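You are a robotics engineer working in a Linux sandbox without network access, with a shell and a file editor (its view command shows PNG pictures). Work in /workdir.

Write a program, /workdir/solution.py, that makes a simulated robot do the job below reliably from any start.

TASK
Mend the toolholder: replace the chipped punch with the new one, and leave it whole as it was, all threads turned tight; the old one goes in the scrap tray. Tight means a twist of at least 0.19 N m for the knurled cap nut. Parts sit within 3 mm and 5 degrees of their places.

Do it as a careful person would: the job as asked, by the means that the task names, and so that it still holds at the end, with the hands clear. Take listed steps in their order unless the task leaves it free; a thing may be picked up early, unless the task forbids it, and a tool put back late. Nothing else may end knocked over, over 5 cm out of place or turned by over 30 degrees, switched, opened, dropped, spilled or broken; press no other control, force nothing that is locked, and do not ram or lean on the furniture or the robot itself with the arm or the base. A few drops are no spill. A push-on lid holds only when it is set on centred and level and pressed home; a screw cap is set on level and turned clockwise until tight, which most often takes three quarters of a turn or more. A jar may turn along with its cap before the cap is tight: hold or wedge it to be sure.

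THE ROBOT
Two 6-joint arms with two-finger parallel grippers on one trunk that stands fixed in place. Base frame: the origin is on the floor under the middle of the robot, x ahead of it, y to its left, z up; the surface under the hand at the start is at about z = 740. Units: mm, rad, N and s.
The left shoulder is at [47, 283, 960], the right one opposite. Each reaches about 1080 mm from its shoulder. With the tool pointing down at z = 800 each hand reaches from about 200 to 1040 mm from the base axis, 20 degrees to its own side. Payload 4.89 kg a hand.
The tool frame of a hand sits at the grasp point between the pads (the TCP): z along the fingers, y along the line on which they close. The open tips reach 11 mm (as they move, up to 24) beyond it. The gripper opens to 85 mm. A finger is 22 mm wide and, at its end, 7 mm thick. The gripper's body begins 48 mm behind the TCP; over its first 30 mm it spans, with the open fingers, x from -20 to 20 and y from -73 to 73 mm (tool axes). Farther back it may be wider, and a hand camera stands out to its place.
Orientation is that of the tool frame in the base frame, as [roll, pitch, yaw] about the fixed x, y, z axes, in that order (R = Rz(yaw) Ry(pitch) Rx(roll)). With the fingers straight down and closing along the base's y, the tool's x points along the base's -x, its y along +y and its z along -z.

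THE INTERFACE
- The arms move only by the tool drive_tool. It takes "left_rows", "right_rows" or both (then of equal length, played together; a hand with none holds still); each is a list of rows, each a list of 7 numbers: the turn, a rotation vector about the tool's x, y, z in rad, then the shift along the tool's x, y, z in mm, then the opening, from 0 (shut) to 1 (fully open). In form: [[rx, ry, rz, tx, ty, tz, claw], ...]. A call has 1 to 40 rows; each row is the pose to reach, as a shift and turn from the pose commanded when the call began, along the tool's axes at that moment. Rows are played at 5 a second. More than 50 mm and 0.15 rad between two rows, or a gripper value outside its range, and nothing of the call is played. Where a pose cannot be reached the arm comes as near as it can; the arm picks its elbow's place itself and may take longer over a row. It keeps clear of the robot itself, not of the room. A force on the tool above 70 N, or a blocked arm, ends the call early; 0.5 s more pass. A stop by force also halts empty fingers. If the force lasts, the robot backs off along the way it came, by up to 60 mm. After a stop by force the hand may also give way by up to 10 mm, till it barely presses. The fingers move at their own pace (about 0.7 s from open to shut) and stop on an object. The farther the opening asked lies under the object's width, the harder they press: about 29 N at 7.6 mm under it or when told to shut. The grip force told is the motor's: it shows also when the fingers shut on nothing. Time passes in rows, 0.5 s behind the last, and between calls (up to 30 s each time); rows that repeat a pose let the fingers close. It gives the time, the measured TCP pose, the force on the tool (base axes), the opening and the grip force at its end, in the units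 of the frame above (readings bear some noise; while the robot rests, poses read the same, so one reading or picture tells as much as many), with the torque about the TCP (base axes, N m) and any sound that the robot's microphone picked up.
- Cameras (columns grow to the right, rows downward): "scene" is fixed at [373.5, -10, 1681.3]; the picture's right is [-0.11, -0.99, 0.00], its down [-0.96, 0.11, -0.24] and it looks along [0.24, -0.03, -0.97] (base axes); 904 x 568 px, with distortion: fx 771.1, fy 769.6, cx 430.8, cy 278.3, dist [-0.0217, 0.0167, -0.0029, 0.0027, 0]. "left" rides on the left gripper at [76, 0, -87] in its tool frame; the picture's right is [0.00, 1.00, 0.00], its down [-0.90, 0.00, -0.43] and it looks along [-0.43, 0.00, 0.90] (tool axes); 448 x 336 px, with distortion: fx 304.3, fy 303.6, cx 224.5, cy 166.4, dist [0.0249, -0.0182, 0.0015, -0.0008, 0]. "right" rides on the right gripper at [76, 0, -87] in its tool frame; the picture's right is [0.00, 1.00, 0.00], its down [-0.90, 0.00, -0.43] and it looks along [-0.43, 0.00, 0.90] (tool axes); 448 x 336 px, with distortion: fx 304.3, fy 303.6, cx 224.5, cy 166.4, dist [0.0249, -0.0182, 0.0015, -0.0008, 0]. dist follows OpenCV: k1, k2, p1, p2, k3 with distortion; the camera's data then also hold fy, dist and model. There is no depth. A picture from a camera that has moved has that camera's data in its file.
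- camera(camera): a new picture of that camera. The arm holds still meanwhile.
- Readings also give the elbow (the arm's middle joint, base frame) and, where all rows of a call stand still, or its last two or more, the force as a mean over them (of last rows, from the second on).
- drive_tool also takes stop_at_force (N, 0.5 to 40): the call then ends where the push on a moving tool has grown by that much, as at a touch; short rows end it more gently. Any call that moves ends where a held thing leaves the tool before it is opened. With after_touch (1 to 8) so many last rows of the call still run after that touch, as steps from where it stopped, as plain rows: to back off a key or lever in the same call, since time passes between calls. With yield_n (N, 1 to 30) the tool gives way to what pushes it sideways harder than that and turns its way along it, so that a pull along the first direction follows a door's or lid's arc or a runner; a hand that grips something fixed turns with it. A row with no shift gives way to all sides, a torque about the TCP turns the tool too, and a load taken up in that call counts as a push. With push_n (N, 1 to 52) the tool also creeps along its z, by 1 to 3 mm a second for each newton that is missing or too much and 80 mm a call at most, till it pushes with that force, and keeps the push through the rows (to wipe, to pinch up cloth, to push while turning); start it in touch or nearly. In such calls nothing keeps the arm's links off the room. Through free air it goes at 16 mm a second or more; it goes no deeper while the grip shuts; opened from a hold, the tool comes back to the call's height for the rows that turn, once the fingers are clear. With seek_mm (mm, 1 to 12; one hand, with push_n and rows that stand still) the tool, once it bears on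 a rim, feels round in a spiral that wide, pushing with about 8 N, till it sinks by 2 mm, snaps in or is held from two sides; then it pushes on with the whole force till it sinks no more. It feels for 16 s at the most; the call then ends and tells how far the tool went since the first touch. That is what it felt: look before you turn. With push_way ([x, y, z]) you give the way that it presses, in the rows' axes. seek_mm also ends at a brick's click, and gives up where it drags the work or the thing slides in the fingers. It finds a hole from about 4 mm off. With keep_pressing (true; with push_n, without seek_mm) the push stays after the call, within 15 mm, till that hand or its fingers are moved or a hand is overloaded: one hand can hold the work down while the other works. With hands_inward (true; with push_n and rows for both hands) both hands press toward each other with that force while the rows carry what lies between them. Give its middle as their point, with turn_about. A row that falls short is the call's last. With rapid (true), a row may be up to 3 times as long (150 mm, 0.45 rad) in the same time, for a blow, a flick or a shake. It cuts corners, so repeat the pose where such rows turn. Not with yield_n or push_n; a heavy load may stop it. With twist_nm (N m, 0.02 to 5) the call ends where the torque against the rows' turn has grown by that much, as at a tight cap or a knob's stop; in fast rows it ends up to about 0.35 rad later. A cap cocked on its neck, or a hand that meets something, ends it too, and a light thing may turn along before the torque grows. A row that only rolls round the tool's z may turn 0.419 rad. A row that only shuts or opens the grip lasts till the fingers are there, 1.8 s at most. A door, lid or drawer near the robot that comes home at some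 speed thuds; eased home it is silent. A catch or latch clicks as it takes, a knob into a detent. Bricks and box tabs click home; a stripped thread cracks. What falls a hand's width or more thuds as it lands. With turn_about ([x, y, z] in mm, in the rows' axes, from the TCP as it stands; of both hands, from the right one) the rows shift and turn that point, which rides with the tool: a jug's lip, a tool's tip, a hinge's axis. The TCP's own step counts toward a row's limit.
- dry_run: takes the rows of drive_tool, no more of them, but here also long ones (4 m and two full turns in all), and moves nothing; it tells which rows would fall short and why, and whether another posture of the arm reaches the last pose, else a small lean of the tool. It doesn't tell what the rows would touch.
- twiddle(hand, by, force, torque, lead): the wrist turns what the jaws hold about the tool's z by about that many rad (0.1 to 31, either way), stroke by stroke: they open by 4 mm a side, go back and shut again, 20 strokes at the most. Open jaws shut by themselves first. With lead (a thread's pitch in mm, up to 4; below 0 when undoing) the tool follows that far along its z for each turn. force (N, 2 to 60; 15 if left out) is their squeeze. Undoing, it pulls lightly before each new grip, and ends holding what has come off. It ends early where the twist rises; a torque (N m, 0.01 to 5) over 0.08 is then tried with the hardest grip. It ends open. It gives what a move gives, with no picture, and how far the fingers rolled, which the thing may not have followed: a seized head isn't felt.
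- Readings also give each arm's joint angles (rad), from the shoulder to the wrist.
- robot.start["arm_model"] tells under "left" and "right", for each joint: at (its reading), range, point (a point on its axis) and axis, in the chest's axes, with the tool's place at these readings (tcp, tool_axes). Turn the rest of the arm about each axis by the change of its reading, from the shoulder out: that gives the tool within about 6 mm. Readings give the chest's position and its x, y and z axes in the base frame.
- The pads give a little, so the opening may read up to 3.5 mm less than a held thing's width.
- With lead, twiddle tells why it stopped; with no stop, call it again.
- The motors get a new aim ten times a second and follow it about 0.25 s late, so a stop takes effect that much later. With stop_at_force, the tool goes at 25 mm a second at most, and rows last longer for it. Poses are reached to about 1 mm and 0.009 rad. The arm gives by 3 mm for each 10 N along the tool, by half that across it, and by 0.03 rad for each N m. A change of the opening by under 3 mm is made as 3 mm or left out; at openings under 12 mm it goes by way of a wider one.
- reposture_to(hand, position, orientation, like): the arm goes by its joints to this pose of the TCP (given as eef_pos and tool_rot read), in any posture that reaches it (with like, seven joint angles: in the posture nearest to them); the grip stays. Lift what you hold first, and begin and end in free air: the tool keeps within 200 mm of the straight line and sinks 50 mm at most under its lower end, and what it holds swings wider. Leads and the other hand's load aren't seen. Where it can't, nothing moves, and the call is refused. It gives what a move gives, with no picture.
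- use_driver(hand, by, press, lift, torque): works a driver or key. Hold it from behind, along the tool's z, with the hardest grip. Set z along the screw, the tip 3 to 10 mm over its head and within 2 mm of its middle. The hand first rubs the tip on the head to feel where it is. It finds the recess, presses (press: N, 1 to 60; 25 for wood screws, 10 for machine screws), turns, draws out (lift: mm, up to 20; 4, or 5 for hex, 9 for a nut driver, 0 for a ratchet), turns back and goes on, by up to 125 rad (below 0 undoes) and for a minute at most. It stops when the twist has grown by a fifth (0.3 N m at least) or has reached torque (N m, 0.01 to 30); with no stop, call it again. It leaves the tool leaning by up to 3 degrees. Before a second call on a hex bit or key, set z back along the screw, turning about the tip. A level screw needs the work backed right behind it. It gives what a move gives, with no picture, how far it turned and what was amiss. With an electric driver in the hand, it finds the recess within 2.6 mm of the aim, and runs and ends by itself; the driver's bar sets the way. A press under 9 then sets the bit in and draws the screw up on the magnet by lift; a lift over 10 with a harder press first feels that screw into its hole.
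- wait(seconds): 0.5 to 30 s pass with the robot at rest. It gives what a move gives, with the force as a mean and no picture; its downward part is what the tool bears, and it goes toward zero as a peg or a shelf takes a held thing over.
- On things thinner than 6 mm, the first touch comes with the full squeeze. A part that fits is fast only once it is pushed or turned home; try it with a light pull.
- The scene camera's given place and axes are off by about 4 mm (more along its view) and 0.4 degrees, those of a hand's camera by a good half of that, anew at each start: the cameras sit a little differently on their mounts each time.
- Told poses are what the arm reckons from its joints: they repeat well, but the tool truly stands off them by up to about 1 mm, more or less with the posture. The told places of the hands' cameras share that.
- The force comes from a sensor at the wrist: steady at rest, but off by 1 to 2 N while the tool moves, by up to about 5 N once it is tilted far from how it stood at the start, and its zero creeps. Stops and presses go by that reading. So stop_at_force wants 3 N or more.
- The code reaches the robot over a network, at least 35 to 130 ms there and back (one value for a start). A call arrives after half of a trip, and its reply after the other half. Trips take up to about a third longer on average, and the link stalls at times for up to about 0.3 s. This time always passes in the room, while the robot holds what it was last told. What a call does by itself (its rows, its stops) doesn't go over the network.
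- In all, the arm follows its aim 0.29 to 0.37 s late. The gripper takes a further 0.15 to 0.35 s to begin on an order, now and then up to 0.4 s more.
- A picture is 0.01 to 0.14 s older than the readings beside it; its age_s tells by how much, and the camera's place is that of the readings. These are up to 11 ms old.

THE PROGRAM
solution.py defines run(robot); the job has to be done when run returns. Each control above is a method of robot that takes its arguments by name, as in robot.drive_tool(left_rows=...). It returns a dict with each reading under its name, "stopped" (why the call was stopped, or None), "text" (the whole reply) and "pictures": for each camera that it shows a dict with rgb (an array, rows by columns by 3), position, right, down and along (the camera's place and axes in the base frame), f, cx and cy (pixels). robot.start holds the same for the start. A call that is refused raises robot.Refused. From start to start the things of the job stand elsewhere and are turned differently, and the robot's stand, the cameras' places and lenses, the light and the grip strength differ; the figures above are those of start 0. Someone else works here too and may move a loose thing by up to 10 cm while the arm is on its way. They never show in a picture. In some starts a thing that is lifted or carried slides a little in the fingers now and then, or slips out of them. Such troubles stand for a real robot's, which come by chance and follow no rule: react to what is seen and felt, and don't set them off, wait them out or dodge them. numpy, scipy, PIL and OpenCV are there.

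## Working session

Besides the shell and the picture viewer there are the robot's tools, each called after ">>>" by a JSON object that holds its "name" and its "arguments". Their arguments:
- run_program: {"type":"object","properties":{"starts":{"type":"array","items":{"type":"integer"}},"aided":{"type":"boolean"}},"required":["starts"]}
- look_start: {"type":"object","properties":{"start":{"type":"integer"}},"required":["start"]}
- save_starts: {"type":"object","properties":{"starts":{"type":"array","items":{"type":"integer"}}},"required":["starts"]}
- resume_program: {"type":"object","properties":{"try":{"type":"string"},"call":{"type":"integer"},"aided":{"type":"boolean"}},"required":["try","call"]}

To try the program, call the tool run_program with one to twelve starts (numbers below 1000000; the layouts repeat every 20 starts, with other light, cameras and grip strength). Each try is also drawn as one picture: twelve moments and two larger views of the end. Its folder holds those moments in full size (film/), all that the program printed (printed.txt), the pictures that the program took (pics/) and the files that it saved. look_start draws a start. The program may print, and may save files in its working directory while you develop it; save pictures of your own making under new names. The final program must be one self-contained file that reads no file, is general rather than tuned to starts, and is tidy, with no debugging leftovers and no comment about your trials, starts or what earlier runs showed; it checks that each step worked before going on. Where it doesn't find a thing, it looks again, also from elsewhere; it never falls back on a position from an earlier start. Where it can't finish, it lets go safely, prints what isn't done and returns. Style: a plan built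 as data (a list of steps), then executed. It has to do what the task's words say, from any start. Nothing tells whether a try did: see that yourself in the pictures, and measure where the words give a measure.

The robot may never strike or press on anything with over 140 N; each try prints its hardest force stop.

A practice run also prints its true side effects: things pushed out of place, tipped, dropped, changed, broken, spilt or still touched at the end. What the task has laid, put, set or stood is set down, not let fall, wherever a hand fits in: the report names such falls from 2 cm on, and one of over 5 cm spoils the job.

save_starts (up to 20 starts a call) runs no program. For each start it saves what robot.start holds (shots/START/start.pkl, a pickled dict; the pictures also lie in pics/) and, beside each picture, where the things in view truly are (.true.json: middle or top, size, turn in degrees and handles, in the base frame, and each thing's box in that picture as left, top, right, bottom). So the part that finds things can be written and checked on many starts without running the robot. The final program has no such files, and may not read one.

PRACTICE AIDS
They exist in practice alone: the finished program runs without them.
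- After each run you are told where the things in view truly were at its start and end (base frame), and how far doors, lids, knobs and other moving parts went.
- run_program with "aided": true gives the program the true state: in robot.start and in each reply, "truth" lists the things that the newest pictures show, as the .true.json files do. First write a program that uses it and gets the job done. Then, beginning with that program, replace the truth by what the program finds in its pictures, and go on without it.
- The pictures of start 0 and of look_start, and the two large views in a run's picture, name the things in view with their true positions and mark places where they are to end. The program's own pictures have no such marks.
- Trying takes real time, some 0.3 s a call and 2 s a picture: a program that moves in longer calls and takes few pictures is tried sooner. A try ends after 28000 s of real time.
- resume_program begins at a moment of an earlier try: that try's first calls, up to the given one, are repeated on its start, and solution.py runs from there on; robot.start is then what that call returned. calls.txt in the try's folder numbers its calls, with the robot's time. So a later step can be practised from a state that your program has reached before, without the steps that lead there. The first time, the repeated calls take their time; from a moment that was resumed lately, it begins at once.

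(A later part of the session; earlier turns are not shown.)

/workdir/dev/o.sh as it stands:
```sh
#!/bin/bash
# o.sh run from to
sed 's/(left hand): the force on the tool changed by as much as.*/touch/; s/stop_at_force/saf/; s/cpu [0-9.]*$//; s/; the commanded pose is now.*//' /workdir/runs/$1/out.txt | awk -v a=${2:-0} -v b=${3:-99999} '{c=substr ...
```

>>> {"name": "run_program", "arguments": {"starts": [200,201,202,203,204,205,206,207,208,218], "aided": true}}

```text
start 200: the program ran to its end; ended at 792 s after 347 calls; force stops 0; side effects: none; picture: runs/025_start200/film.png
truly, at the start (base frame, mm): punch middle [629.0, 145.0, 789.0], turned 171.0 degrees; knurled cap nut middle [610.0, 10.0, 805.0], turned -90.0 degrees; chipped punch middle [610.0, 10.0, 807.0], turned -90.0 degrees; holder scrap top [620.0, -185.0, 756.0], turned -90.0 degrees; scrap tray middle [620.0, -185.0, 766.0], turned -90.0 degrees; toolholder middle [610.0, 10.0, 774.0], turned -90.0 degrees; toolholder board middle [610.0, 10.0, 749.0], turned -90.0 degrees
truly, at the end (base frame, mm): punch middle [610.0, 9.0, 807.0], turned 170.0 degrees; knurled cap nut middle [610.0, 10.0, 804.0], turned 111.0 degrees; chipped punch middle [624.0, -191.0, 765.0], turned -21.0 degrees; holder scrap top [620.0, -187.0, 756.0], turned -91.0 degrees; cloth middle [526.0, -670.0, 761.0], its own corners [[436.0, -755.0, 750.0], [436.0, -649.0, 747.0], [604.0, -665.0, 741.0], [538.0, -773.0, 746.0]], 23% lying open; toolholder middle [610.0, 10.0, 774.0], turned -91.0 degrees; toolholder board middle [610.0, 10.0, 749.0], turned -90.0 degrees
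The toolholder is mended.

start 201: the program ran to its end; ended at 724 s after 322 calls; force stops 0; side effects: none; picture: runs/025_start201/film.png
truly, at the start (base frame, mm): punch middle [715.0, 131.0, 789.0], turned 31.0 degrees; knurled cap nut middle [660.0, 10.0, 805.0], turned -90.0 degrees; chipped punch middle [660.0, 10.0, 807.0], turned -90.0 degrees; holder scrap top [670.0, -185.0, 756.0], turned -90.0 degrees; scrap tray middle [670.0, -185.0, 766.0], turned -90.0 degrees; toolholder middle [660.0, 10.0, 774.0], turned -90.0 degrees; toolholder board middle [660.0, 10.0, 749.0], turned -90.0 degrees; cloth middle [576.0, -670.0, 761.0], its own corners [[486.0, -755.0, 750.0], [486.0, -649.0, 747.0], [654.0, -664.0, 741.0], [588.0, -773.0, 746.0]], 23% lying open; toolholder leaflet middle [908.0, 86.0, 873.0], turned -90.0 degrees
truly, at the end (base frame, mm): punch middle [660.0, 10.0, 807.0], turned 32.0 degrees; knurled cap nut middle [660.0, 10.0, 804.0], turned -180.0 degrees; chipped punch middle [669.0, -185.0, 764.0], turned -21.0 degrees; holder scrap top [670.0, -185.0, 756.0], turned -90.0 degrees; cloth middle [576.0, -670.0, 761.0], its own corners [[486.0, -755.0, 750.0], [486.0, -649.0, 747.0], [654.0, -664.0, 741.0], [588.0, -773.0, 746.0]], 23% lying open; toolholder middle [660.0, 10.0, 774.0], turned -91.0 degrees; toolholder board middle [660.0, 10.0, 749.0], turned -90.0 degrees; toolholder leaflet middle [908.0, 86.0, 873.0], turned -90.0 degrees
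The toolholder is mended.

start 202: the program ran to its end; ended at 680 s after 305 calls; force stops 0; side effects: none; picture: runs/025_start202/film.png
truly, at the start (base frame, mm): punch middle [673.0, -165.0, 789.0], turned 19.0 degrees; knurled cap nut middle [610.0, -90.0, 805.0], turned -90.0 degrees; chipped punch middle [610.0, -90.0, 807.0], turned -90.0 degrees; holder scrap top [620.0, -285.0, 756.0], turned -90.0 degrees; scrap tray middle [620.0, -285.0, 766.0], turned -90.0 degrees; toolholder middle [610.0, -90.0, 774.0], turned -90.0 degrees; toolholder board middle [610.0, -90.0, 749.0], turned -90.0 degrees; toolholder leaflet middle [863.0, -166.0, 873.0], turned -91.0 degrees
truly, at the end (base frame, mm): punch middle [610.0, -89.0, 807.0], turned 14.0 degrees; knurled cap nut middle [610.0, -90.0, 804.0], turned -116.0 degrees; chipped punch middle [619.0, -285.0, 764.0], turned -38.0 degrees; holder scrap top [620.0, -286.0, 756.0], turned -90.0 degrees; toolholder middle [610.0, -90.0, 774.0], turned -91.0 degrees; toolholder board middle [610.0, -90.0, 749.0], turned -90.0 degrees; cloth middle [526.0, -770.0, 761.0], its own corners [[436.0, -855.0, 750.0], [436.0, -749.0, 747.0], [604.0, -765.0, 741.0], [538.0, -873.0, 746.0]], 23% lying open; scrap tray middle [620.0, -286.0, 766.0], turned -90.0 degrees
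The toolholder is mended.

start 203: the program ran to its end; ended at 623 s after 329 calls; force stops 0; side effects: none; picture: runs/025_start203/film.png
truly, at the start (base frame, mm): punch middle [937.0, 125.0, 789.0], turned 66.0 degrees; knurled cap nut middle [860.0, 60.0, 805.0], turned -90.0 degrees; chipped punch middle [860.0, 60.0, 807.0], turned -90.0 degrees; holder scrap top [870.0, -135.0, 756.0], turned -90.0 degrees; scrap tray middle [870.0, -135.0, 766.0], turned -90.0 degrees
truly, at the end (base frame, mm): punch middle [901.0, 54.0, 782.0], turned 92.0 degrees; clamping sleeve middle [790.0, 213.0, 767.0], turned -91.0 degrees; thrust washer middle [846.0, 188.0, 756.0], turned -91.0 degrees; knurled cap nut middle [767.0, 146.0, 768.0], turned 38.0 degrees; chipped punch middle [865.0, -134.0, 765.0], turned 0.0 degrees; holder scrap top [870.0, -135.0, 756.0], turned -90.0 degrees; toolholder middle [860.0, 60.0, 774.0], turned -89.0 degrees; toolholder board middle [860.0, 60.0, 749.0], turned -90.0 degrees; scrap tray middle [870.0, -135.0, 766.0], turned -90.0 degrees; toolholder leaflet middle [1114.0, 43.0, 873.0], turned -92.0 degrees
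Stopped: it did not work in 20 rounds. Not done: put in the new punch; put the sleeve back; put the washer back; set the cap nut on; turn the cap nut tight; se

start 204: the program ran to its end; ended at 682 s after 322 calls; force stops 0; side effects: none; picture: runs/025_start204/film.png
truly, at the start (base frame, mm): punch middle [631.0, 234.0, 789.0], turned -125.0 degrees; knurled cap nut middle [660.0, 110.0, 805.0], turned -90.0 degrees; chipped punch middle [660.0, 110.0, 807.0], turned -90.0 degrees; holder scrap top [670.0, -85.0, 756.0], turned -90.0 degrees; scrap tray middle [670.0, -85.0, 766.0], turned -90.0 degrees; toolholder middle [660.0, 110.0, 774.0], turned -90.0 degrees; toolholder board middle [660.0, 110.0, 749.0], turned -90.0 degrees; toolholder leaflet middle [904.0, 133.0, 873.0], turned -90.0 degrees
truly, at the end (base frame, mm): punch middle [660.0, 111.0, 807.0], turned 162.0 degrees; knurled cap nut middle [660.0, 110.0, 804.0], turned -160.0 degrees; chipped punch middle [710.0, -107.0, 765.0], turned 173.0 degrees; holder scrap top [671.0, -87.0, 756.0], turned -91.0 degrees; cloth middle [576.0, -570.0, 761.0], its own corners [[486.0, -655.0, 750.0], [486.0, -549.0, 747.0], [654.0, -565.0, 741.0], [588.0, -673.0, 746.0]], 23% lying open; toolholder middle [660.0, 110.0, 774.0], turned -91.0 degrees; toolholder board middle [660.0, 110.0, 749.0], turned -90.0 degrees; toolholder leaflet middle [904.0, 133.0, 873.0], turned -90.0 degrees
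The toolholder is mended.

start 205: the program ran to its end; ended at 918 s after 460 calls; force stops 0; side effects: none; picture: runs/025_start205/film.png
truly, at the start (base frame, mm): punch middle [778.0, 183.0, 789.0], turned 158.0 degrees; knurled cap nut middle [660.0, 60.0, 805.0], turned -90.0 degrees; chipped punch middle [660.0, 60.0, 807.0], turned -90.0 degrees; holder scrap top [670.0, -135.0, 756.0], turned -90.0 degrees; scrap tray middle [670.0, -135.0, 766.0], turned -90.0 degrees; toolholder middle [660.0, 60.0, 774.0], turned -90.0 degrees; toolholder board middle [660.0, 60.0, 749.0], turned -90.0 degrees
truly, at the end (base frame, mm): punch middle [660.0, 60.0, 807.0], turned 159.0 degrees; thrust washer middle [660.0, 60.0, 812.0], turned 14.0 degrees; chipped punch middle [672.0, -135.0, 765.0], turned -20.0 degrees; holder scrap top [670.0, -135.0, 756.0], turned -90.0 degrees; scrap tray middle [670.0, -135.0, 766.0], turned -90.0 degrees; cloth middle [576.0, -620.0, 761.0], its own corners [[486.0, -705.0, 750.0], [486.0, -599.0, 747.0], [654.0, -615.0, 741.0], [588.0, -723.0, 746.0]], 23% lying open; toolholder middle [660.0, 60.0, 774.0], turned -90.0 degrees; toolholder board middle [660.0, 60.0, 749.0], turned -90.0 degrees
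Stopped: the cap nut is nowhere to be seen. Not done: set the cap nut on; turn the cap nut tight; see that the chipped punch still lies in the tray; take the hand a

start 206: the program ran to its end; ended at 824 s after 370 calls; force stops 0; side effects: none; picture: runs/025_start206/film.png
truly, at the start (base frame, mm): punch middle [725.0, -50.0, 789.0], turned -1.0 degrees; knurled cap nut middle [660.0, -40.0, 805.0], turned -90.0 degrees; chipped punch middle [660.0, -40.0, 807.0], turned -90.0 degrees; holder scrap top [670.0, -235.0, 756.0], turned -90.0 degrees; scrap tray middle [670.0, -235.0, 766.0], turned -90.0 degrees; toolholder middle [660.0, -40.0, 774.0], turned -90.0 degrees; toolholder board middle [660.0, -40.0, 749.0], turned -90.0 degrees; cloth middle [576.0, -720.0, 761.0], its own corners [[486.0, -805.0, 750.0], [486.0, -699.0, 747.0], [654.0, -715.0, 741.0], [588.0, -823.0, 746.0]], 23% lying open
truly, at the end (base frame, mm): punch middle [660.0, -40.0, 807.0], turned -155.0 degrees; knurled cap nut middle [660.0, -40.0, 804.0], turned -103.0 degrees; chipped punch middle [668.0, -235.0, 764.0], turned -39.0 degrees; holder scrap top [670.0, -235.0, 756.0], turned -90.0 degrees; toolholder middle [660.0, -40.0, 774.0], turned -91.0 degrees; toolholder board middle [660.0, -40.0, 749.0], turned -90.0 degrees; cloth middle [576.0, -720.0, 761.0], its own corners [[486.0, -805.0, 750.0], [486.0, -699.0, 747.0], [654.0, -715.0, 741.0], [588.0, -823.0, 746.0]], 23% lying open
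The toolholder is mended.

start 207: the program ran to its end; ended at 674 s after 353 calls; force stops 0; side effects: none; picture: runs/025_start207/film.png
truly, at the start (base frame, mm): punch middle [729.0, 80.0, 789.0], turned -56.0 degrees; knurled cap nut middle [710.0, -90.0, 805.0], turned -90.0 degrees; chipped punch middle [710.0, -90.0, 807.0], turned -90.0 degrees; holder scrap top [720.0, -285.0, 756.0], turned -90.0 degrees; scrap tray middle [720.0, -285.0, 766.0], turned -90.0 degrees; toolholder middle [710.0, -90.0, 774.0], turned -90.0 degrees; toolholder board middle [710.0, -90.0, 749.0], turned -90.0 degrees
truly, at the end (base frame, mm): punch middle [710.0, -90.0, 807.0], turned -55.0 degrees; clamping sleeve middle [853.0, -74.0, 751.0], turned -180.0 degrees; thrust washer middle [652.0, -145.0, 756.0], turned -84.0 degrees; knurled cap nut middle [624.0, 6.0, 768.0], turned -32.0 degrees; chipped punch middle [759.0, -293.0, 764.0], turned 176.0 degrees; holder scrap top [720.0, -284.0, 756.0], turned -90.0 degrees; toolholder middle [710.0, -90.0, 774.0], turned -89.0 degrees; toolholder board middle [710.0, -90.0, 749.0], turned -90.0 degrees; scrap tray middle [720.0, -284.0, 766.0], turned -90.0 degrees; toolholder leaflet middle [965.0, -40.0, 873.0], turned -91.0 degrees; cloth middle [626.0, -770.0, 761.0], its own corners [[536.0, -855.0, 750.0], [536.0, -749.0, 747.0], [704.0, -764.0, 741.0], [638.0, -873.0, 746.0]], 23% lying open
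Stopped: it did not work in 20 rounds. Not done: put the sleeve back; put the washer back; set the cap nut on; turn the cap nut tight; see that the chipped pun

start 208: the program ran to its end; ended at 755 s after 319 calls; force stops 0; side effects: none; picture: runs/025_start208/film.png
truly, at the start (base frame, mm): punch middle [694.0, 26.0, 789.0], turned 117.0 degrees; knurled cap nut middle [660.0, 110.0, 805.0], turned -90.0 degrees; chipped punch middle [660.0, 110.0, 807.0], turned -90.0 degrees; holder scrap top [670.0, -85.0, 756.0], turned -90.0 degrees; toolholder middle [660.0, 110.0, 774.0], turned -90.0 degrees; scrap tray middle [670.0, -85.0, 766.0], turned -90.0 degrees; toolholder board middle [660.0, 110.0, 749.0], turned -90.0 degrees
truly, at the end (base frame, mm): punch middle [803.0, 150.0, 748.0], turned -178.0 degrees; clamping sleeve middle [575.0, 277.0, 767.0], turned -87.0 degrees; thrust washer middle [647.0, 238.0, 756.0], turned -87.0 degrees; knurled cap nut middle [573.0, 190.0, 768.0], turned -38.0 degrees; chipped punch middle [671.0, -85.0, 765.0], turned 19.0 degrees; holder scrap top [670.0, -85.0, 756.0], turned -90.0 degrees; toolholder leaflet middle [923.0, 126.0, 873.0], turned -90.0 degrees; toolholder middle [660.0, 110.0, 774.0], turned -89.0 degrees; toolholder board middle [660.0, 110.0, 749.0], turned -90.0 degrees; scrap tray middle [670.0, -85.0, 766.0], turned -90.0 degrees; cloth middle [576.0, -570.0, 761.0], its own corners [[486.0, -655.0, 750.0], [486.0, -549.0, 747.0], [654.0, -565.0, 741.0], [588.0, -673.0, 746.0]], 23% lying open
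Stopped: it did not work in 20 rounds. Not done: put in the new punch; put the sleeve back; put the washer back; set the cap nut on; turn the cap nut tight; se

start 218: the program ran to its end; ended at 1210 s after 533 calls; force stops 0; side effects: none; picture: runs/025_start218/film.png
truly, at the start (base frame, mm): punch middle [775.0, 204.0, 771.0], turned -17.0 degrees; knurled cap nut middle [610.0, 10.0, 805.0], turned -90.0 degrees; chipped punch middle [610.0, 10.0, 807.0], turned -90.0 degrees; holder scrap top [620.0, -185.0, 756.0], turned -90.0 degrees; scrap tray middle [620.0, -185.0, 766.0], turned -90.0 degrees; toolholder middle [610.0, 10.0, 774.0], turned -90.0 degrees; toolholder board middle [610.0, 10.0, 749.0], turned -90.0 degrees; toolholder leaflet middle [876.0, 10.0, 873.0], turned -90.0 degrees
truly, at the end (base frame, mm): punch middle [609.0, 10.0, 807.0], turned 17.0 degrees; knurled cap nut middle [609.0, 10.0, 804.0], turned 123.0 degrees; chipped punch middle [619.0, -185.0, 764.0], turned 159.0 degrees; holder scrap top [620.0, -185.0, 756.0], turned -90.0 degrees; toolholder middle [609.0, 10.0, 774.0], turned -91.0 degrees; cloth middle [526.0, -670.0, 761.0], its own corners [[436.0, -755.0, 750.0], [436.0, -649.0, 747.0], [604.0, -665.0, 741.0], [538.0, -773.0, 746.0]], 23% lying open; toolholder board middle [609.0, 10.0, 749.0], turned -90.0 degrees
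The toolholder is mended.
```

```bash
cd /workdir && for s in 203 205 207 208; do echo "### $s"; dev/o.sh 025_start$s | grep -E "INJECT|PRINT|draw_clear|hunt|inspect" | tac | awk '/INJECT/{n++} n<1{print} n==1&&/INJECT/{print}' | tac | head -14 | cut -c1-170; done
```

```text
### 203
[154 332] INJECT drop new punch 4
[155 335] PRINT put in the new punch: the new punch slipped out; trying again
[170 360] inspect new punch [859.3  60.5 769.7] t0 -> None  
[176 369] inspect new punch [787.8 208.1 789.6] t38 1.00 -> None  
[188 386] inspect new punch [792.8 215.7 744.2] t29 1.00 -> None  
[196 399] inspect new punch [915.1  45.9 759. ] t45 1.00 -> None  
[206 415] inspect new punch [919.1  43.1 756.6] t40 1.00 -> [877.1  65.9 809.2] t136 TRUE [901.0, 54.0, 782.0] t136 err [-0.9  0.7  0.5] 
[206 415] hunt new punch [859.3  60.5 806.7] 1.00 -> [877.1  65.9 809.2] t136  
[208 418] PRINT put in the new punch: the hand cannot get at the new punch; trying again
[213 425] inspect new punch [877.1  65.9 809.2] t136 -> [877.4  65.7 809.2] t136 TRUE [901.0, 54.0, 782.0] t136 err [-0.6  0.6  0.5] 
[215 429] PRINT put in the new punch: the hand cannot get at the new punch; trying again
[220 438] inspect new punch [877.4  65.7 809.2] t136 -> [877.2  65.4 809.4] t136 TRUE [901.0, 54.0, 782.0] t136 err [-0.7  0.5  0.6] 
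[222 442] PRINT put in the new punch: the hand cannot get at the new punch; trying again
[227 450] inspect new punch [877.2  65.4 809.4] t136 -> [877.7  65.7 809.1] t136 TRUE [901.0, 54.0, 782.0] t136 err [-0.3  0.5  0.5] 
### 205
[232 514] INJECT drop cap nut 4
[233 517] PRINT set the cap nut on: the cap nut slipped out; trying again
[240 527] inspect cap nut [644.1  76.  768.8] t6 -> None  
[250 547] inspect cap nut [863.6  18.7 779.9] t129 1.00 -> None  
[254 554] inspect cap nut [865.  -12.2 779.2] t128 1.00 -> None  
[260 563] inspect cap nut [861.7  84.  771.3] t99 1.00 -> None  
[266 575] inspect cap nut [631.9  55.  788.9] t119 1.00 -> None  
[273 587] inspect cap nut [845.  177.9 760. ] t57 1.00 -> None  
[279 599] inspect cap nut [ 498.5 -289.7  779.6] t126 1.00 -> None  
[283 606] inspect cap nut [ 539.8 -263.7  759.1] t54 1.00 -> None  
[289 617] inspect cap nut [ 631.1 -267.8  761. ] t61 1.00 -> None  
[294 625] inspect cap nut [862.7 -20.7 764.8] t90 1.00 -> None  
[298 633] inspect cap nut [ 664.7 -268.1  760.1] t61 1.00 -> None  
[306 650] inspect cap nut [ 700.8 -298.9  777.2] t119 1.00 -> None  
### 207
[212 434] INJECT drop sleeve 4
[213 436] PRINT put the sleeve back: the sleeve slipped out; trying again
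[223 453] inspect sleeve [727.1 -73.2 766.2] t0 -> [852.8 -88.6 750.5] t90 TRUE [853.0, -74.0, 751.0] t90 err [-0.3  0.4 -0.5] 
[225 457] PRINT put the sleeve back: the hand cannot get at the sleeve; trying again
[230 465] inspect sleeve [852.8 -88.6 750.5] t90 -> [852.5 -58.5 750.5] t90 TRUE [853.0, -74.0, 751.0] t90 err [-0.4  0.5 -0.5] 
[232 468] PRINT put the sleeve back: the hand cannot get at the sleeve; trying again
[237 476] inspect sleeve [852.5 -58.5 750.5] t90 -> [851.7 -58.4 750.5] t90 TRUE [853.0, -74.0, 751.0] t90 err [-1.4  0.6 -0.5] 
[239 480] PRINT put the sleeve back: the hand cannot get at the sleeve; trying again
[244 489] inspect sleeve [851.7 -58.4 750.5] t90 -> [852.5 -58.5 750.5] t90 TRUE [853.0, -74.0, 751.0] t90 err [-0.5  0.5 -0.5] 
[246 493] PRINT put the sleeve back: the hand cannot get at the sleeve; trying again
[251 501] inspect sleeve [852.5 -58.5 750.5] t90 -> [852.3 -58.6 750.5] t90 TRUE [853.0, -74.0, 751.0] t90 err [-0.6  0.4 -0.5] 
[253 504] PRINT put the sleeve back: the hand cannot get at the sleeve; trying again
[258 511] inspect sleeve [852.3 -58.6 750.5] t90 -> [849.1 -58.6 753.2] t90 TRUE [853.0, -74.0, 751.0] t90 err [-3.9  0.4  2.2] 
[260 515] PRINT put the sleeve back: the hand cannot get at the sleeve; trying again
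### 208
[121 274] INJECT drop new punch 3
[122 276] PRINT put in the new punch: the new punch slipped out; trying again
[133 294] inspect new punch [667.9  88.9 767.1] t0 -> [808.1 101.6 752.1] t94 TRUE [810.0, 65.0, 749.0] t94 err [ 0.6 -0.2  0.5] 
[138 310] draw_clear new punch [808.1 101.6 752.1] t94 -> None  
[143 318] inspect new punch [804.3 123.7 752.1] t94 -> [802.7 129.5 752.1] t94 TRUE [805.0, 93.0, 748.0] t94 err [ 0.6 -0.3  1.5] 
[148 335] draw_clear new punch [802.7 129.5 752.1] t94 -> None  
[153 343] inspect new punch [798.8 107.5 752.1] t94 -> [800.1 104.8 756.8] t94 TRUE [803.0, 68.0, 748.0] t94 err [-0.3 -0.   6.3] 
[158 359] draw_clear new punch [800.1 104.8 756.8] t94 -> None  
[163 367] inspect new punch [796.2 126.9 756.8] t94 -> [800.8 131.3 753.7] t94 TRUE [799.0, 95.0, 748.0] t94 err [ 0.3 -0.5  3.1] 
[168 384] draw_clear new punch [800.8 131.3 753.7] t94 -> None  
[173 392] inspect new punch [804.6 109.3 753.7] t94 -> [806.5 106.  752.1] t94 TRUE [804.0, 69.0, 748.0] t94 err [1.1 0.1 1.5] 
[178 408] draw_clear new punch [806.5 106.  752.1] t94 -> None  
[183 416] inspect new punch [802.6 128.1 752.1] t94 -> [801.9 134.6 752.1] t94 TRUE [800.0, 99.0, 748.0] t94 err [ 0.6 -1.3  1.5] 
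[188 433] draw_clear new punch [801.9 134.6 752.1] t94 -> None  
```

```bash
cd /workdir && ls && wc -l src/*.py && cat dev/mk.sh && ls runs | tail -15
```

```text
dev
out.txt
pics
runs
shots
solution.py
src
start0
  229 src/1_base.py
  274 src/2_vision.py
  133 src/3_arm.py
  247 src/4_bench.py
  461 src/5_job.py
   43 src/6_plan.py
 1387 total
#!/bin/bash
cd /workdir; cat src/[1-6]_*.py "$@" > solution.py; python3 -c "import ast;ast.parse(open('solution.py').read())"
024_start117
024_start118
024_start119
024_start122
024_start127
025_start200
025_start201
025_start202
025_start203
025_start204
025_start205
025_start206
025_start207
025_start208
025_start218
```

```bash
cd /workdir && cat src/1_base.py src/3_arm.py
```

```text
"""Mend the toolholder: exchange its chipped punch for the new one.

The job is the list PLAN at the end of the file. Each step finds out how things stand, acts once and
is repeated until what it finds is what it wants, so a slip or a moved part only costs another round.

Frames are 4x4 matrices in the base frame; lengths are in mm. A part's frame lies in the middle of its
foot, with z along its axis. Heights of the bench count from the top of the board.
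"""
import math
from collections import namedtuple
from contextlib import suppress
from functools import cached_property, lru_cache, partial
from itertools import chain

import cv2
import numpy as np
from scipy.ndimage import distance_transform_edt
from scipy.spatial.transform import Rotation as Rot

UP = np.array([0.0, 0.0, 1.0])
LEVEL = np.eye(3)
FINGERS_DOWN = np.diag([-1.0, 1.0, -1.0])

TABLE_Z = 740.0
BOARD_THICKNESS = 12.0
BOARD_HALF = (130.0, 290.0)
PLATE_TOP = 14.0
NECK_TOP = 44.0
TRAY_HALF = (55.0, 65.0)
LEAFLET_GAP, LEAFLET_SLOPE, LEAFLET_HEIGHT = 16.0, 1.4, 265.0
TRAY_FLOOR, TRAY_RIM = 4.0, 28.0
THREAD_PITCH, THREAD_LENGTH = 1.5, 6.5
LEAST_TWIST, FIRM_TWIST = 0.29, 0.40

FULL_OPEN = 85.0
JAW_PLAY, SQUEEZE = 12.0, 7.7
TRAVEL_HEIGHT, DRAG = 118.0, 32.0
WRIST_LIMIT, WRIST_STROKE = 3.0, 5.7
STEEPEST_TOOL = math.radians(64)
ROUNDS = 20


class Mishap(Exception):
    """Something went wrong that another round of the same step can put right."""


class Stuck(Exception):
    """The job cannot go on."""


# ------------------------------------------------------------------------------------------ geometry

def pose(position, rotation=LEVEL):
    matrix = np.eye(4)
    matrix[:3, :3], matrix[:3, 3] = rotation, position
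    return matrix


def turn(axis, angle):
    return Rot.from_euler(axis, angle).as_matrix()


def nudge(values):
    """The frame for a shift and a rotation vector."""
    return pose(values[:3], cv2.Rodrigues(np.array(values[3:6], float))[0])


def moved(frame, shift):
    return pose(frame[:3, 3] + shift, frame[:3, :3])


def at_height(frame, z):
    return moved(frame, (z - frame[2, 3]) * UP)


def apply(frame, points):
    return np.asarray(points, float) @ frame[:3, :3].T + frame[:3, 3]


def unit(vectors):
    return vectors / (np.linalg.norm(vectors, axis=-1, keepdims=True) + 1e-9)


def apart(a, b):
    """The distance between two points as seen from above."""
    return math.hypot(a[0] - b[0], a[1] - b[1])


def tilt_of(frame):
    return math.atan2(math.hypot(frame[0, 2], frame[1, 2]), frame[2, 2])


def grid(*axes):
    return np.stack(np.meshgrid(*axes, indexing='ij'), -1).reshape(-1, len(axes)).astype(float)


def ramp(values, zero, one):
    return np.clip((values - zero) / (one - zero), 0, 1)


# -------------------------------------------------------------------------------------------- shapes

def circle(radius, height, centre=(0, 0)):
    """Points of a level circle, each followed by its tangent."""
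    angles = np.linspace(0, 2 * math.pi, int(5 * radius), endpoint=False)
    c, s, zero = np.cos(angles), np.sin(angles), np.zeros_like(angles)
    return np.column_stack([centre[0] + radius * c, centre[1] + radius * s, zero + height, -s, c, zero])


def segment(a, b, spacing):
    a, b = np.array(a, float), np.array(b, float)
    shares = np.linspace(0, 1, max(2, int(np.linalg.norm(b - a) / spacing)) + 2)[1:-1, None]
    return np.hstack([a + shares * (b - a), np.tile(unit(b - a), (len(shares), 1))])


class Shape:
    """Edges, and the rings (bottom, top, outer radius, inner radius) that make up or hide them."""

    def __init__(self, edges, rings=(), screens=()):
        self.edges, self.rings, self.screens = np.vstack(edges), list(rings), list(screens)

    def contains(self, points, margin=0.35):
        radius, height = np.hypot(points[..., 0], points[..., 1]), points[..., 2]
        return np.any([(height > low + margin) & (height < high - margin) & (radius < outer - margin)
                       & (radius > inner + margin if inner else True)
                       for low, high, outer, inner in self.rings + self.screens], axis=0)

    def outline(self, eye):
        """The edges and wall contours that are seen from a point."""
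        edges = [self.edges]
        distance, bearing = math.hypot(eye[0], eye[1]), math.atan2(eye[1], eye[0])
        for low, high, outer, _ in self.rings:
            for side in (-1, 1) if distance > 1.5 * outer else ():
                angle = bearing + side * math.acos(outer / distance)
                x, y = outer * math.cos(angle), outer * math.sin(angle)
                edges.append(segment([x, y, low], [x, y, high], 1.25 * np.linalg.norm(eye) / distance))
        edges = np.vstack(edges)
        rays = unit(eye - edges[:, None, :3]) * np.r_[0.7, 1.4, 2:90:2][:, None]
        return edges[~self.contains(edges[:, None, :3] + rays).any(1)]


class Part(Shape):
    """A turned part. It is gripped by its top ring, with the TCP `grip` above its foot where it
    stands upright; `seat` is the height of its foot in the holder. It has its colour above `steel_foot`,
    and a match in the pictures under `doubt` is taken for something else."""

    def __init__(self, name, rings, circles, colour, seat, grip, two_way=False, steel_foot=0, doubt=0.15):
        super().__init__([circle(*each) for each in circles], rings)
        self.name, self.colour, self.steel_foot, self.doubt = name, colour, steel_foot, doubt
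        self.seat, self.grip, self.two_way = seat, grip, two_way
        self.length, self.width = rings[-1][1], 2 * rings[-1][2]
        self.solid = not rings[-1][3]

    def middle(self, frame):
        return apply(frame, [0, 0, self.length / 2])

    def placed(self, middle, axis):
        """The part's frame for a middle and an axis, with its y level."""
        axis = -axis if self.two_way and axis[2] < 0 else axis
        rotation = turn('z', math.atan2(axis[1], axis[0])) @ turn('y', math.acos(np.clip(axis[2], -1, 1)))
        return pose(middle - self.length / 2 * axis, rotation)

    def rest_height(self, tilt):
        """How far the middle lies above the lowest point."""
        return np.max([outer * np.abs(np.sin(tilt)) - (end - self.length / 2) * np.cos(tilt)
                       for low, high, outer, _ in self.rings for end in (low, high)], axis=0)

    @cached_property
    def lying_tilt(self):
        foot = self.rings[0]
        return math.pi / 2 + math.atan2(foot[2] - self.width / 2, self.length - foot[1] + 1e-9)

    @cached_property
    def stable_tilts(self):
        return [0.0, self.lying_tilt] + ([] if self.solid or self.two_way else [math.pi])

    def is_stable(self, frame):
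        return min(abs(tilt_of(frame) - tilt) for tilt in self.stable_tilts) < 1e-3

    @cached_property
    def slices(self):
        """The outer wall as short drums, each a set of points."""
        drums = []
        for low, high, outer, _ in self.rings:
            levels = np.linspace(low, high, 2 + int((high - low) / 9))
            drums += [np.vstack([circle(outer, z)[::3, :3] for z in pair]) for pair in zip(levels, levels[1:])]
        return drums

    @cached_property
    def hull(self):
        return np.vstack(self.slices)

    @cached_property
    def aspects(self):
        """Points on the outline, on the surface and just beside the part, as it is seen from 0, 10 ... 180
        degrees off its axis. They count from the middle."""
        middle, outlines, skins, halos = self.length / 2 * UP, [], [], []
        flat = grid(np.arange(-45, 46), np.arange(-29, 30), [0]).reshape(91, 59, 3)
        shuffle = np.random.default_rng(0).permutation
        for angle in np.radians(np.arange(0, 181, 10)):
            facing = turn('y', angle)
            edges = self.outline(middle + 260 * facing[:, 2])
            outlines.append(edges[np.linspace(0, len(edges) - 1, 64).astype(int)] - [*middle, 0, 0, 0])
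            inside = self.contains((flat[:, :, None] + np.arange(45, -45, -1)[:, None] * UP) @ facing.T + middle, 0)
            beside, nearest = distance_transform_edt(~inside.any(2), return_indices=True)
            points = (flat + (45 - inside.argmax(2)[tuple(nearest)])[..., None] * UP) @ facing.T
            skins.append(shuffle(points[distance_transform_edt(inside.any(2)) > 1])[:40])
            halos.append(shuffle(points[(beside > 1.9) & (beside < 3.1)])[:40])
        return np.float32(outlines), np.float32(skins), np.float32(halos)


PUNCH_RINGS = [(0, 8, 10.45, 0), (8, 74, 5.9, 0)]
PUNCH_CIRCLES = [(10.4, 0), (10.4, 7.8), (5.8, 8), (5.7, 74)]
OLD = Part('chipped punch', PUNCH_RINGS, PUNCH_CIRCLES, 'brown', seat=18, grip=66, steel_foot=8, doubt=0.2)
NEW = Part('new punch', PUNCH_RINGS, PUNCH_CIRCLES + [(5.7, 39.7)], 'gold', seat=18, grip=66, steel_foot=39.7)
SLEEVE = Part('sleeve', [(0, 30, 10.3, 6.7)], [(10.2, 0), (10.2, 30), (6.9, 0), (6.9, 30)],
              'bronze', seat=26, grip=44, two_way=True)
WASHER = Part('washer', [(0, 8, 15.3, 6.8)], [(15.15, 0), (15.15, 8), (6.95, 0), (6.95, 8)],
              'steel', seat=56, grip=25, two_way=True, doubt=0.32)
NUT = Part('cap nut', [(0, 29, 24.4, 17), (28, 33, 24.4, 7.6)],
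           [(24.3, 0), (17.3, 0), (7.7, 28), (24.1, 32.7), (7.7, 32.7)], 'black', seat=36.4, grip=31, doubt=0.19)

PLATE_HOLES = grid((-24, 24), (-40, 40))
PLATE_CORNERS = [(35.7, 51.7, 0), (-35.7, 51.7, 0), (-35.7, -51.7, 0), (35.7, -51.7, 0)]
PLATE = Shape([circle(4.5, 0, hole) for hole in PLATE_HOLES]
              + [segment(PLATE_CORNERS[k - 1], PLATE_CORNERS[k], 2.5) for k in range(4)],
              screens=[(0, 57, 26.5, 0), (0, 80, 8, 0)])


# ------------------------------------------------------------------------------------------- the arm

def reach_of_tips(opening):
    """How far the fingertips reach beyond the TCP."""
    return float(np.interp(opening, [0, 12, 21, 31, 40, 49, 65, 85], [23.8, 24.2, 23.9, 23.4, 22.3, 20.9, 17.5, 10.6]))


def block(*spans, spacing=7.0):
    return grid(*(np.linspace(a, b, 2 + int(abs(b - a) / spacing)) for a, b in spans))


def fingers(opening, tip):
    """Blocks of points that fill the fingers, in the tool frame; the first two are the tips."""
    inner = opening / 2
    blocks = [block((-11, 11), (inner, inner + 7.5), (tip - 12, tip)),
              block((-11, 11), (inner, inner + 17), (tip - 38, tip - 14)),
              block((-16, 16), (inner + 6, max(inner + 30, 55)), (-48, tip - 38), spacing=10)]
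    return [each * [1, side, 1] for each in blocks for side in (-1, 1)]


HAND_BODY = np.vstack([block((-20, 20), (-73, 73), (-78, -48), spacing=11),
                       block((30, 97), (-22, 22), (-120, -74), spacing=13),
                       block((-58, -30), (-22, 22), (-132, -98), spacing=13),
                       *(circle(45, z)[::14, :3] for z in range(-200, -79, 20))])
WRIST_HOUSING = 56 * unit(grid((-1, 0, 1), (-1, 0, 1), (-1, 0)))


class Arm:
    """One arm. `aim` is the pose last commanded, to which the robot relates the rows of the next call."""

    def __init__(self, robot, side):
        self.robot, self.side = robot, side
        self.sign = 1 if side == 'left' else -1
        self.shoulder = np.array([60.0, 420.0 * self.sign, 960.0])
        self.read(robot.start)
        self.home, self.aim, self.opening = self.pose.copy(), self.pose.copy(), min(self.width, FULL_OPEN)

    def read(self, reply):
        side = self.side
        self.pose = pose(reply[side + '_eef_pos'], turn('xyz', reply[side + '_tool_rot']))
        self.twist, self.width = reply[side + '_ft_torque'][2], reply[side + '_width']
        self.stopped = reply.get('stopped')

    def bearing(self, tool):
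        """The heading of the plane in which the upper arm and forearm work."""
        wrist = apply(tool, [0, 0, -242]) - self.shoulder
        return math.atan2(wrist[1], wrist[0]) + self.sign * math.asin(min(1.0, 134 / math.hypot(*wrist[:2])))

    def wrist_angles(self, tool):
        """Bearing, pitch, roll and spin, which follow the joints and so do not wrap round on a way."""
        bearing = self.bearing(tool)
        local = turn('z', -bearing) @ tool[:3, :3] @ FINGERS_DOWN
        return np.array([bearing, *Rot.from_matrix(local).as_euler('YXZ')])

    def wrist_joints(self, tool):
        """The middles of the wrist's joints, the forearm's end last."""
        bearing, pitch = self.wrist_angles(tool)[:2]
        ahead, aside, _ = turn('ZY', [bearing, pitch]).T
        last = apply(tool, [0, 0, -242])
        return [last, last - 100 * ahead, last - 100 * ahead + 134 * self.sign * aside]

    def stretch(self, tool):
        return np.linalg.norm(self.wrist_joints(tool)[-1] - self.shoulder)

    def reaches(self, tool):
        return self.stretch(tool) < 808 and abs(self.wrist_angles(tool)[3]) < WRIST_LIMIT - 0.1

    def hull(self, tool, opening, held_width):
        """Points that fill the hand and wrist; the tips are taken as far out as when they hold that width."""
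        hand = apply(tool, np.vstack(fingers(opening, reach_of_tips(held_width)) + [HAND_BODY]))
        return np.vstack([hand] + [joint + WRIST_HOUSING for joint in self.wrist_joints(tool)])

    def upright(self, point, spin):
        """The pose with the fingers straight down and the hand spun so far from the arm's plane."""
        return pose(point, turn('z', self.bearing(pose(point, FINGERS_DOWN)) + spin) @ FINGERS_DOWN)

    def line(self, start, goal, step):
        a, b = self.wrist_angles(start), self.wrist_angles(goal)
        swing = np.abs(b - a)[1:3].sum() + abs(b[0] + b[3] - a[0] - a[3])
        count = max(1, math.ceil(np.linalg.norm(goal[:3, 3] - start[:3, 3]) / step), math.ceil(swing / 0.135))
        frames = []
        for share in np.arange(1, count + 1) / count:
            angles = a + share * (b - a)
            frames.append(pose(start[:3, 3] + share * (goal[:3, 3] - start[:3, 3]),
                               turn('z', angles[0]) @ turn('YXZ', angles[1:]) @ FINGERS_DOWN))
        return frames

    def play(self, frames, **options):
        """Drive through the poses; False if the robot stopped on the way."""
        planned = self.aim
        for first in range(0, len(frames), 40):
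            start, back = self.aim, np.linalg.inv(planned)
            steps = [back @ frame for frame in frames[first:first + 40]]
            claw = self.opening / FULL_OPEN
            rows = [[*Rot.from_matrix(step[:3, :3]).as_rotvec(), *step[:3, 3], claw] for step in steps]
            self.read(self.robot.drive_tool(**{self.side + '_rows': np.array(rows).tolist()}, **options))
            planned, self.aim = planned @ steps[-1], start @ steps[-1]
            if self.stopped and "row's line" in self.stopped:
                way = unit(self.aim[:3, 3] - start[:3, 3])
                self.aim[:3, 3] = start[:3, 3] + way * ((self.pose[:3, 3] - start[:3, 3]) @ way)
            elif self.stopped or 'push_n' in options:
                self.aim = self.pose.copy()
            if self.stopped:
                return False
        return True

    def go(self, *goals, step=45.0):
        """A move through free air. The readings there pull `aim` back, should it have drifted."""
        frames = [self.aim]
        for goal in goals:
            frames += self.line(frames[-1], goal, step)
        if not self.play(frames[1:] + frames[-1:]):
            return False
        error = Rot.from_matrix(self.pose[:3, :3] @ self.aim[:3, :3].T).as_rotvec()
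        self.aim = pose(self.aim[:3, 3] + 0.25 * (self.pose[:3, 3] - self.aim[:3, 3]),
                        Rot.from_rotvec(0.25 * error).as_matrix() @ self.aim[:3, :3])
        return True

    def feel(self, z, force, step=4.0):
        """Go straight up or down to that height; True if something is met on the way."""
        return not self.play(self.line(self.aim, at_height(self.aim, z), step), stop_at_force=force)

    def jaws(self, opening):
        self.opening = float(np.clip(opening, 0, FULL_OPEN))
        self.play([self.aim])

    def spin(self, angle, rise=0.0, step=0.4, **options):
        """Turn the upright hand anticlockwise as seen from above, by a full turn at most."""
        shares = np.linspace(0, 1, math.ceil(abs(angle) / step) + 1)[1:]
        frames = [self.aim @ pose([0, 0, -rise * share], turn('z', -angle * share)) for share in shares]
        return self.play(frames, **options)
```

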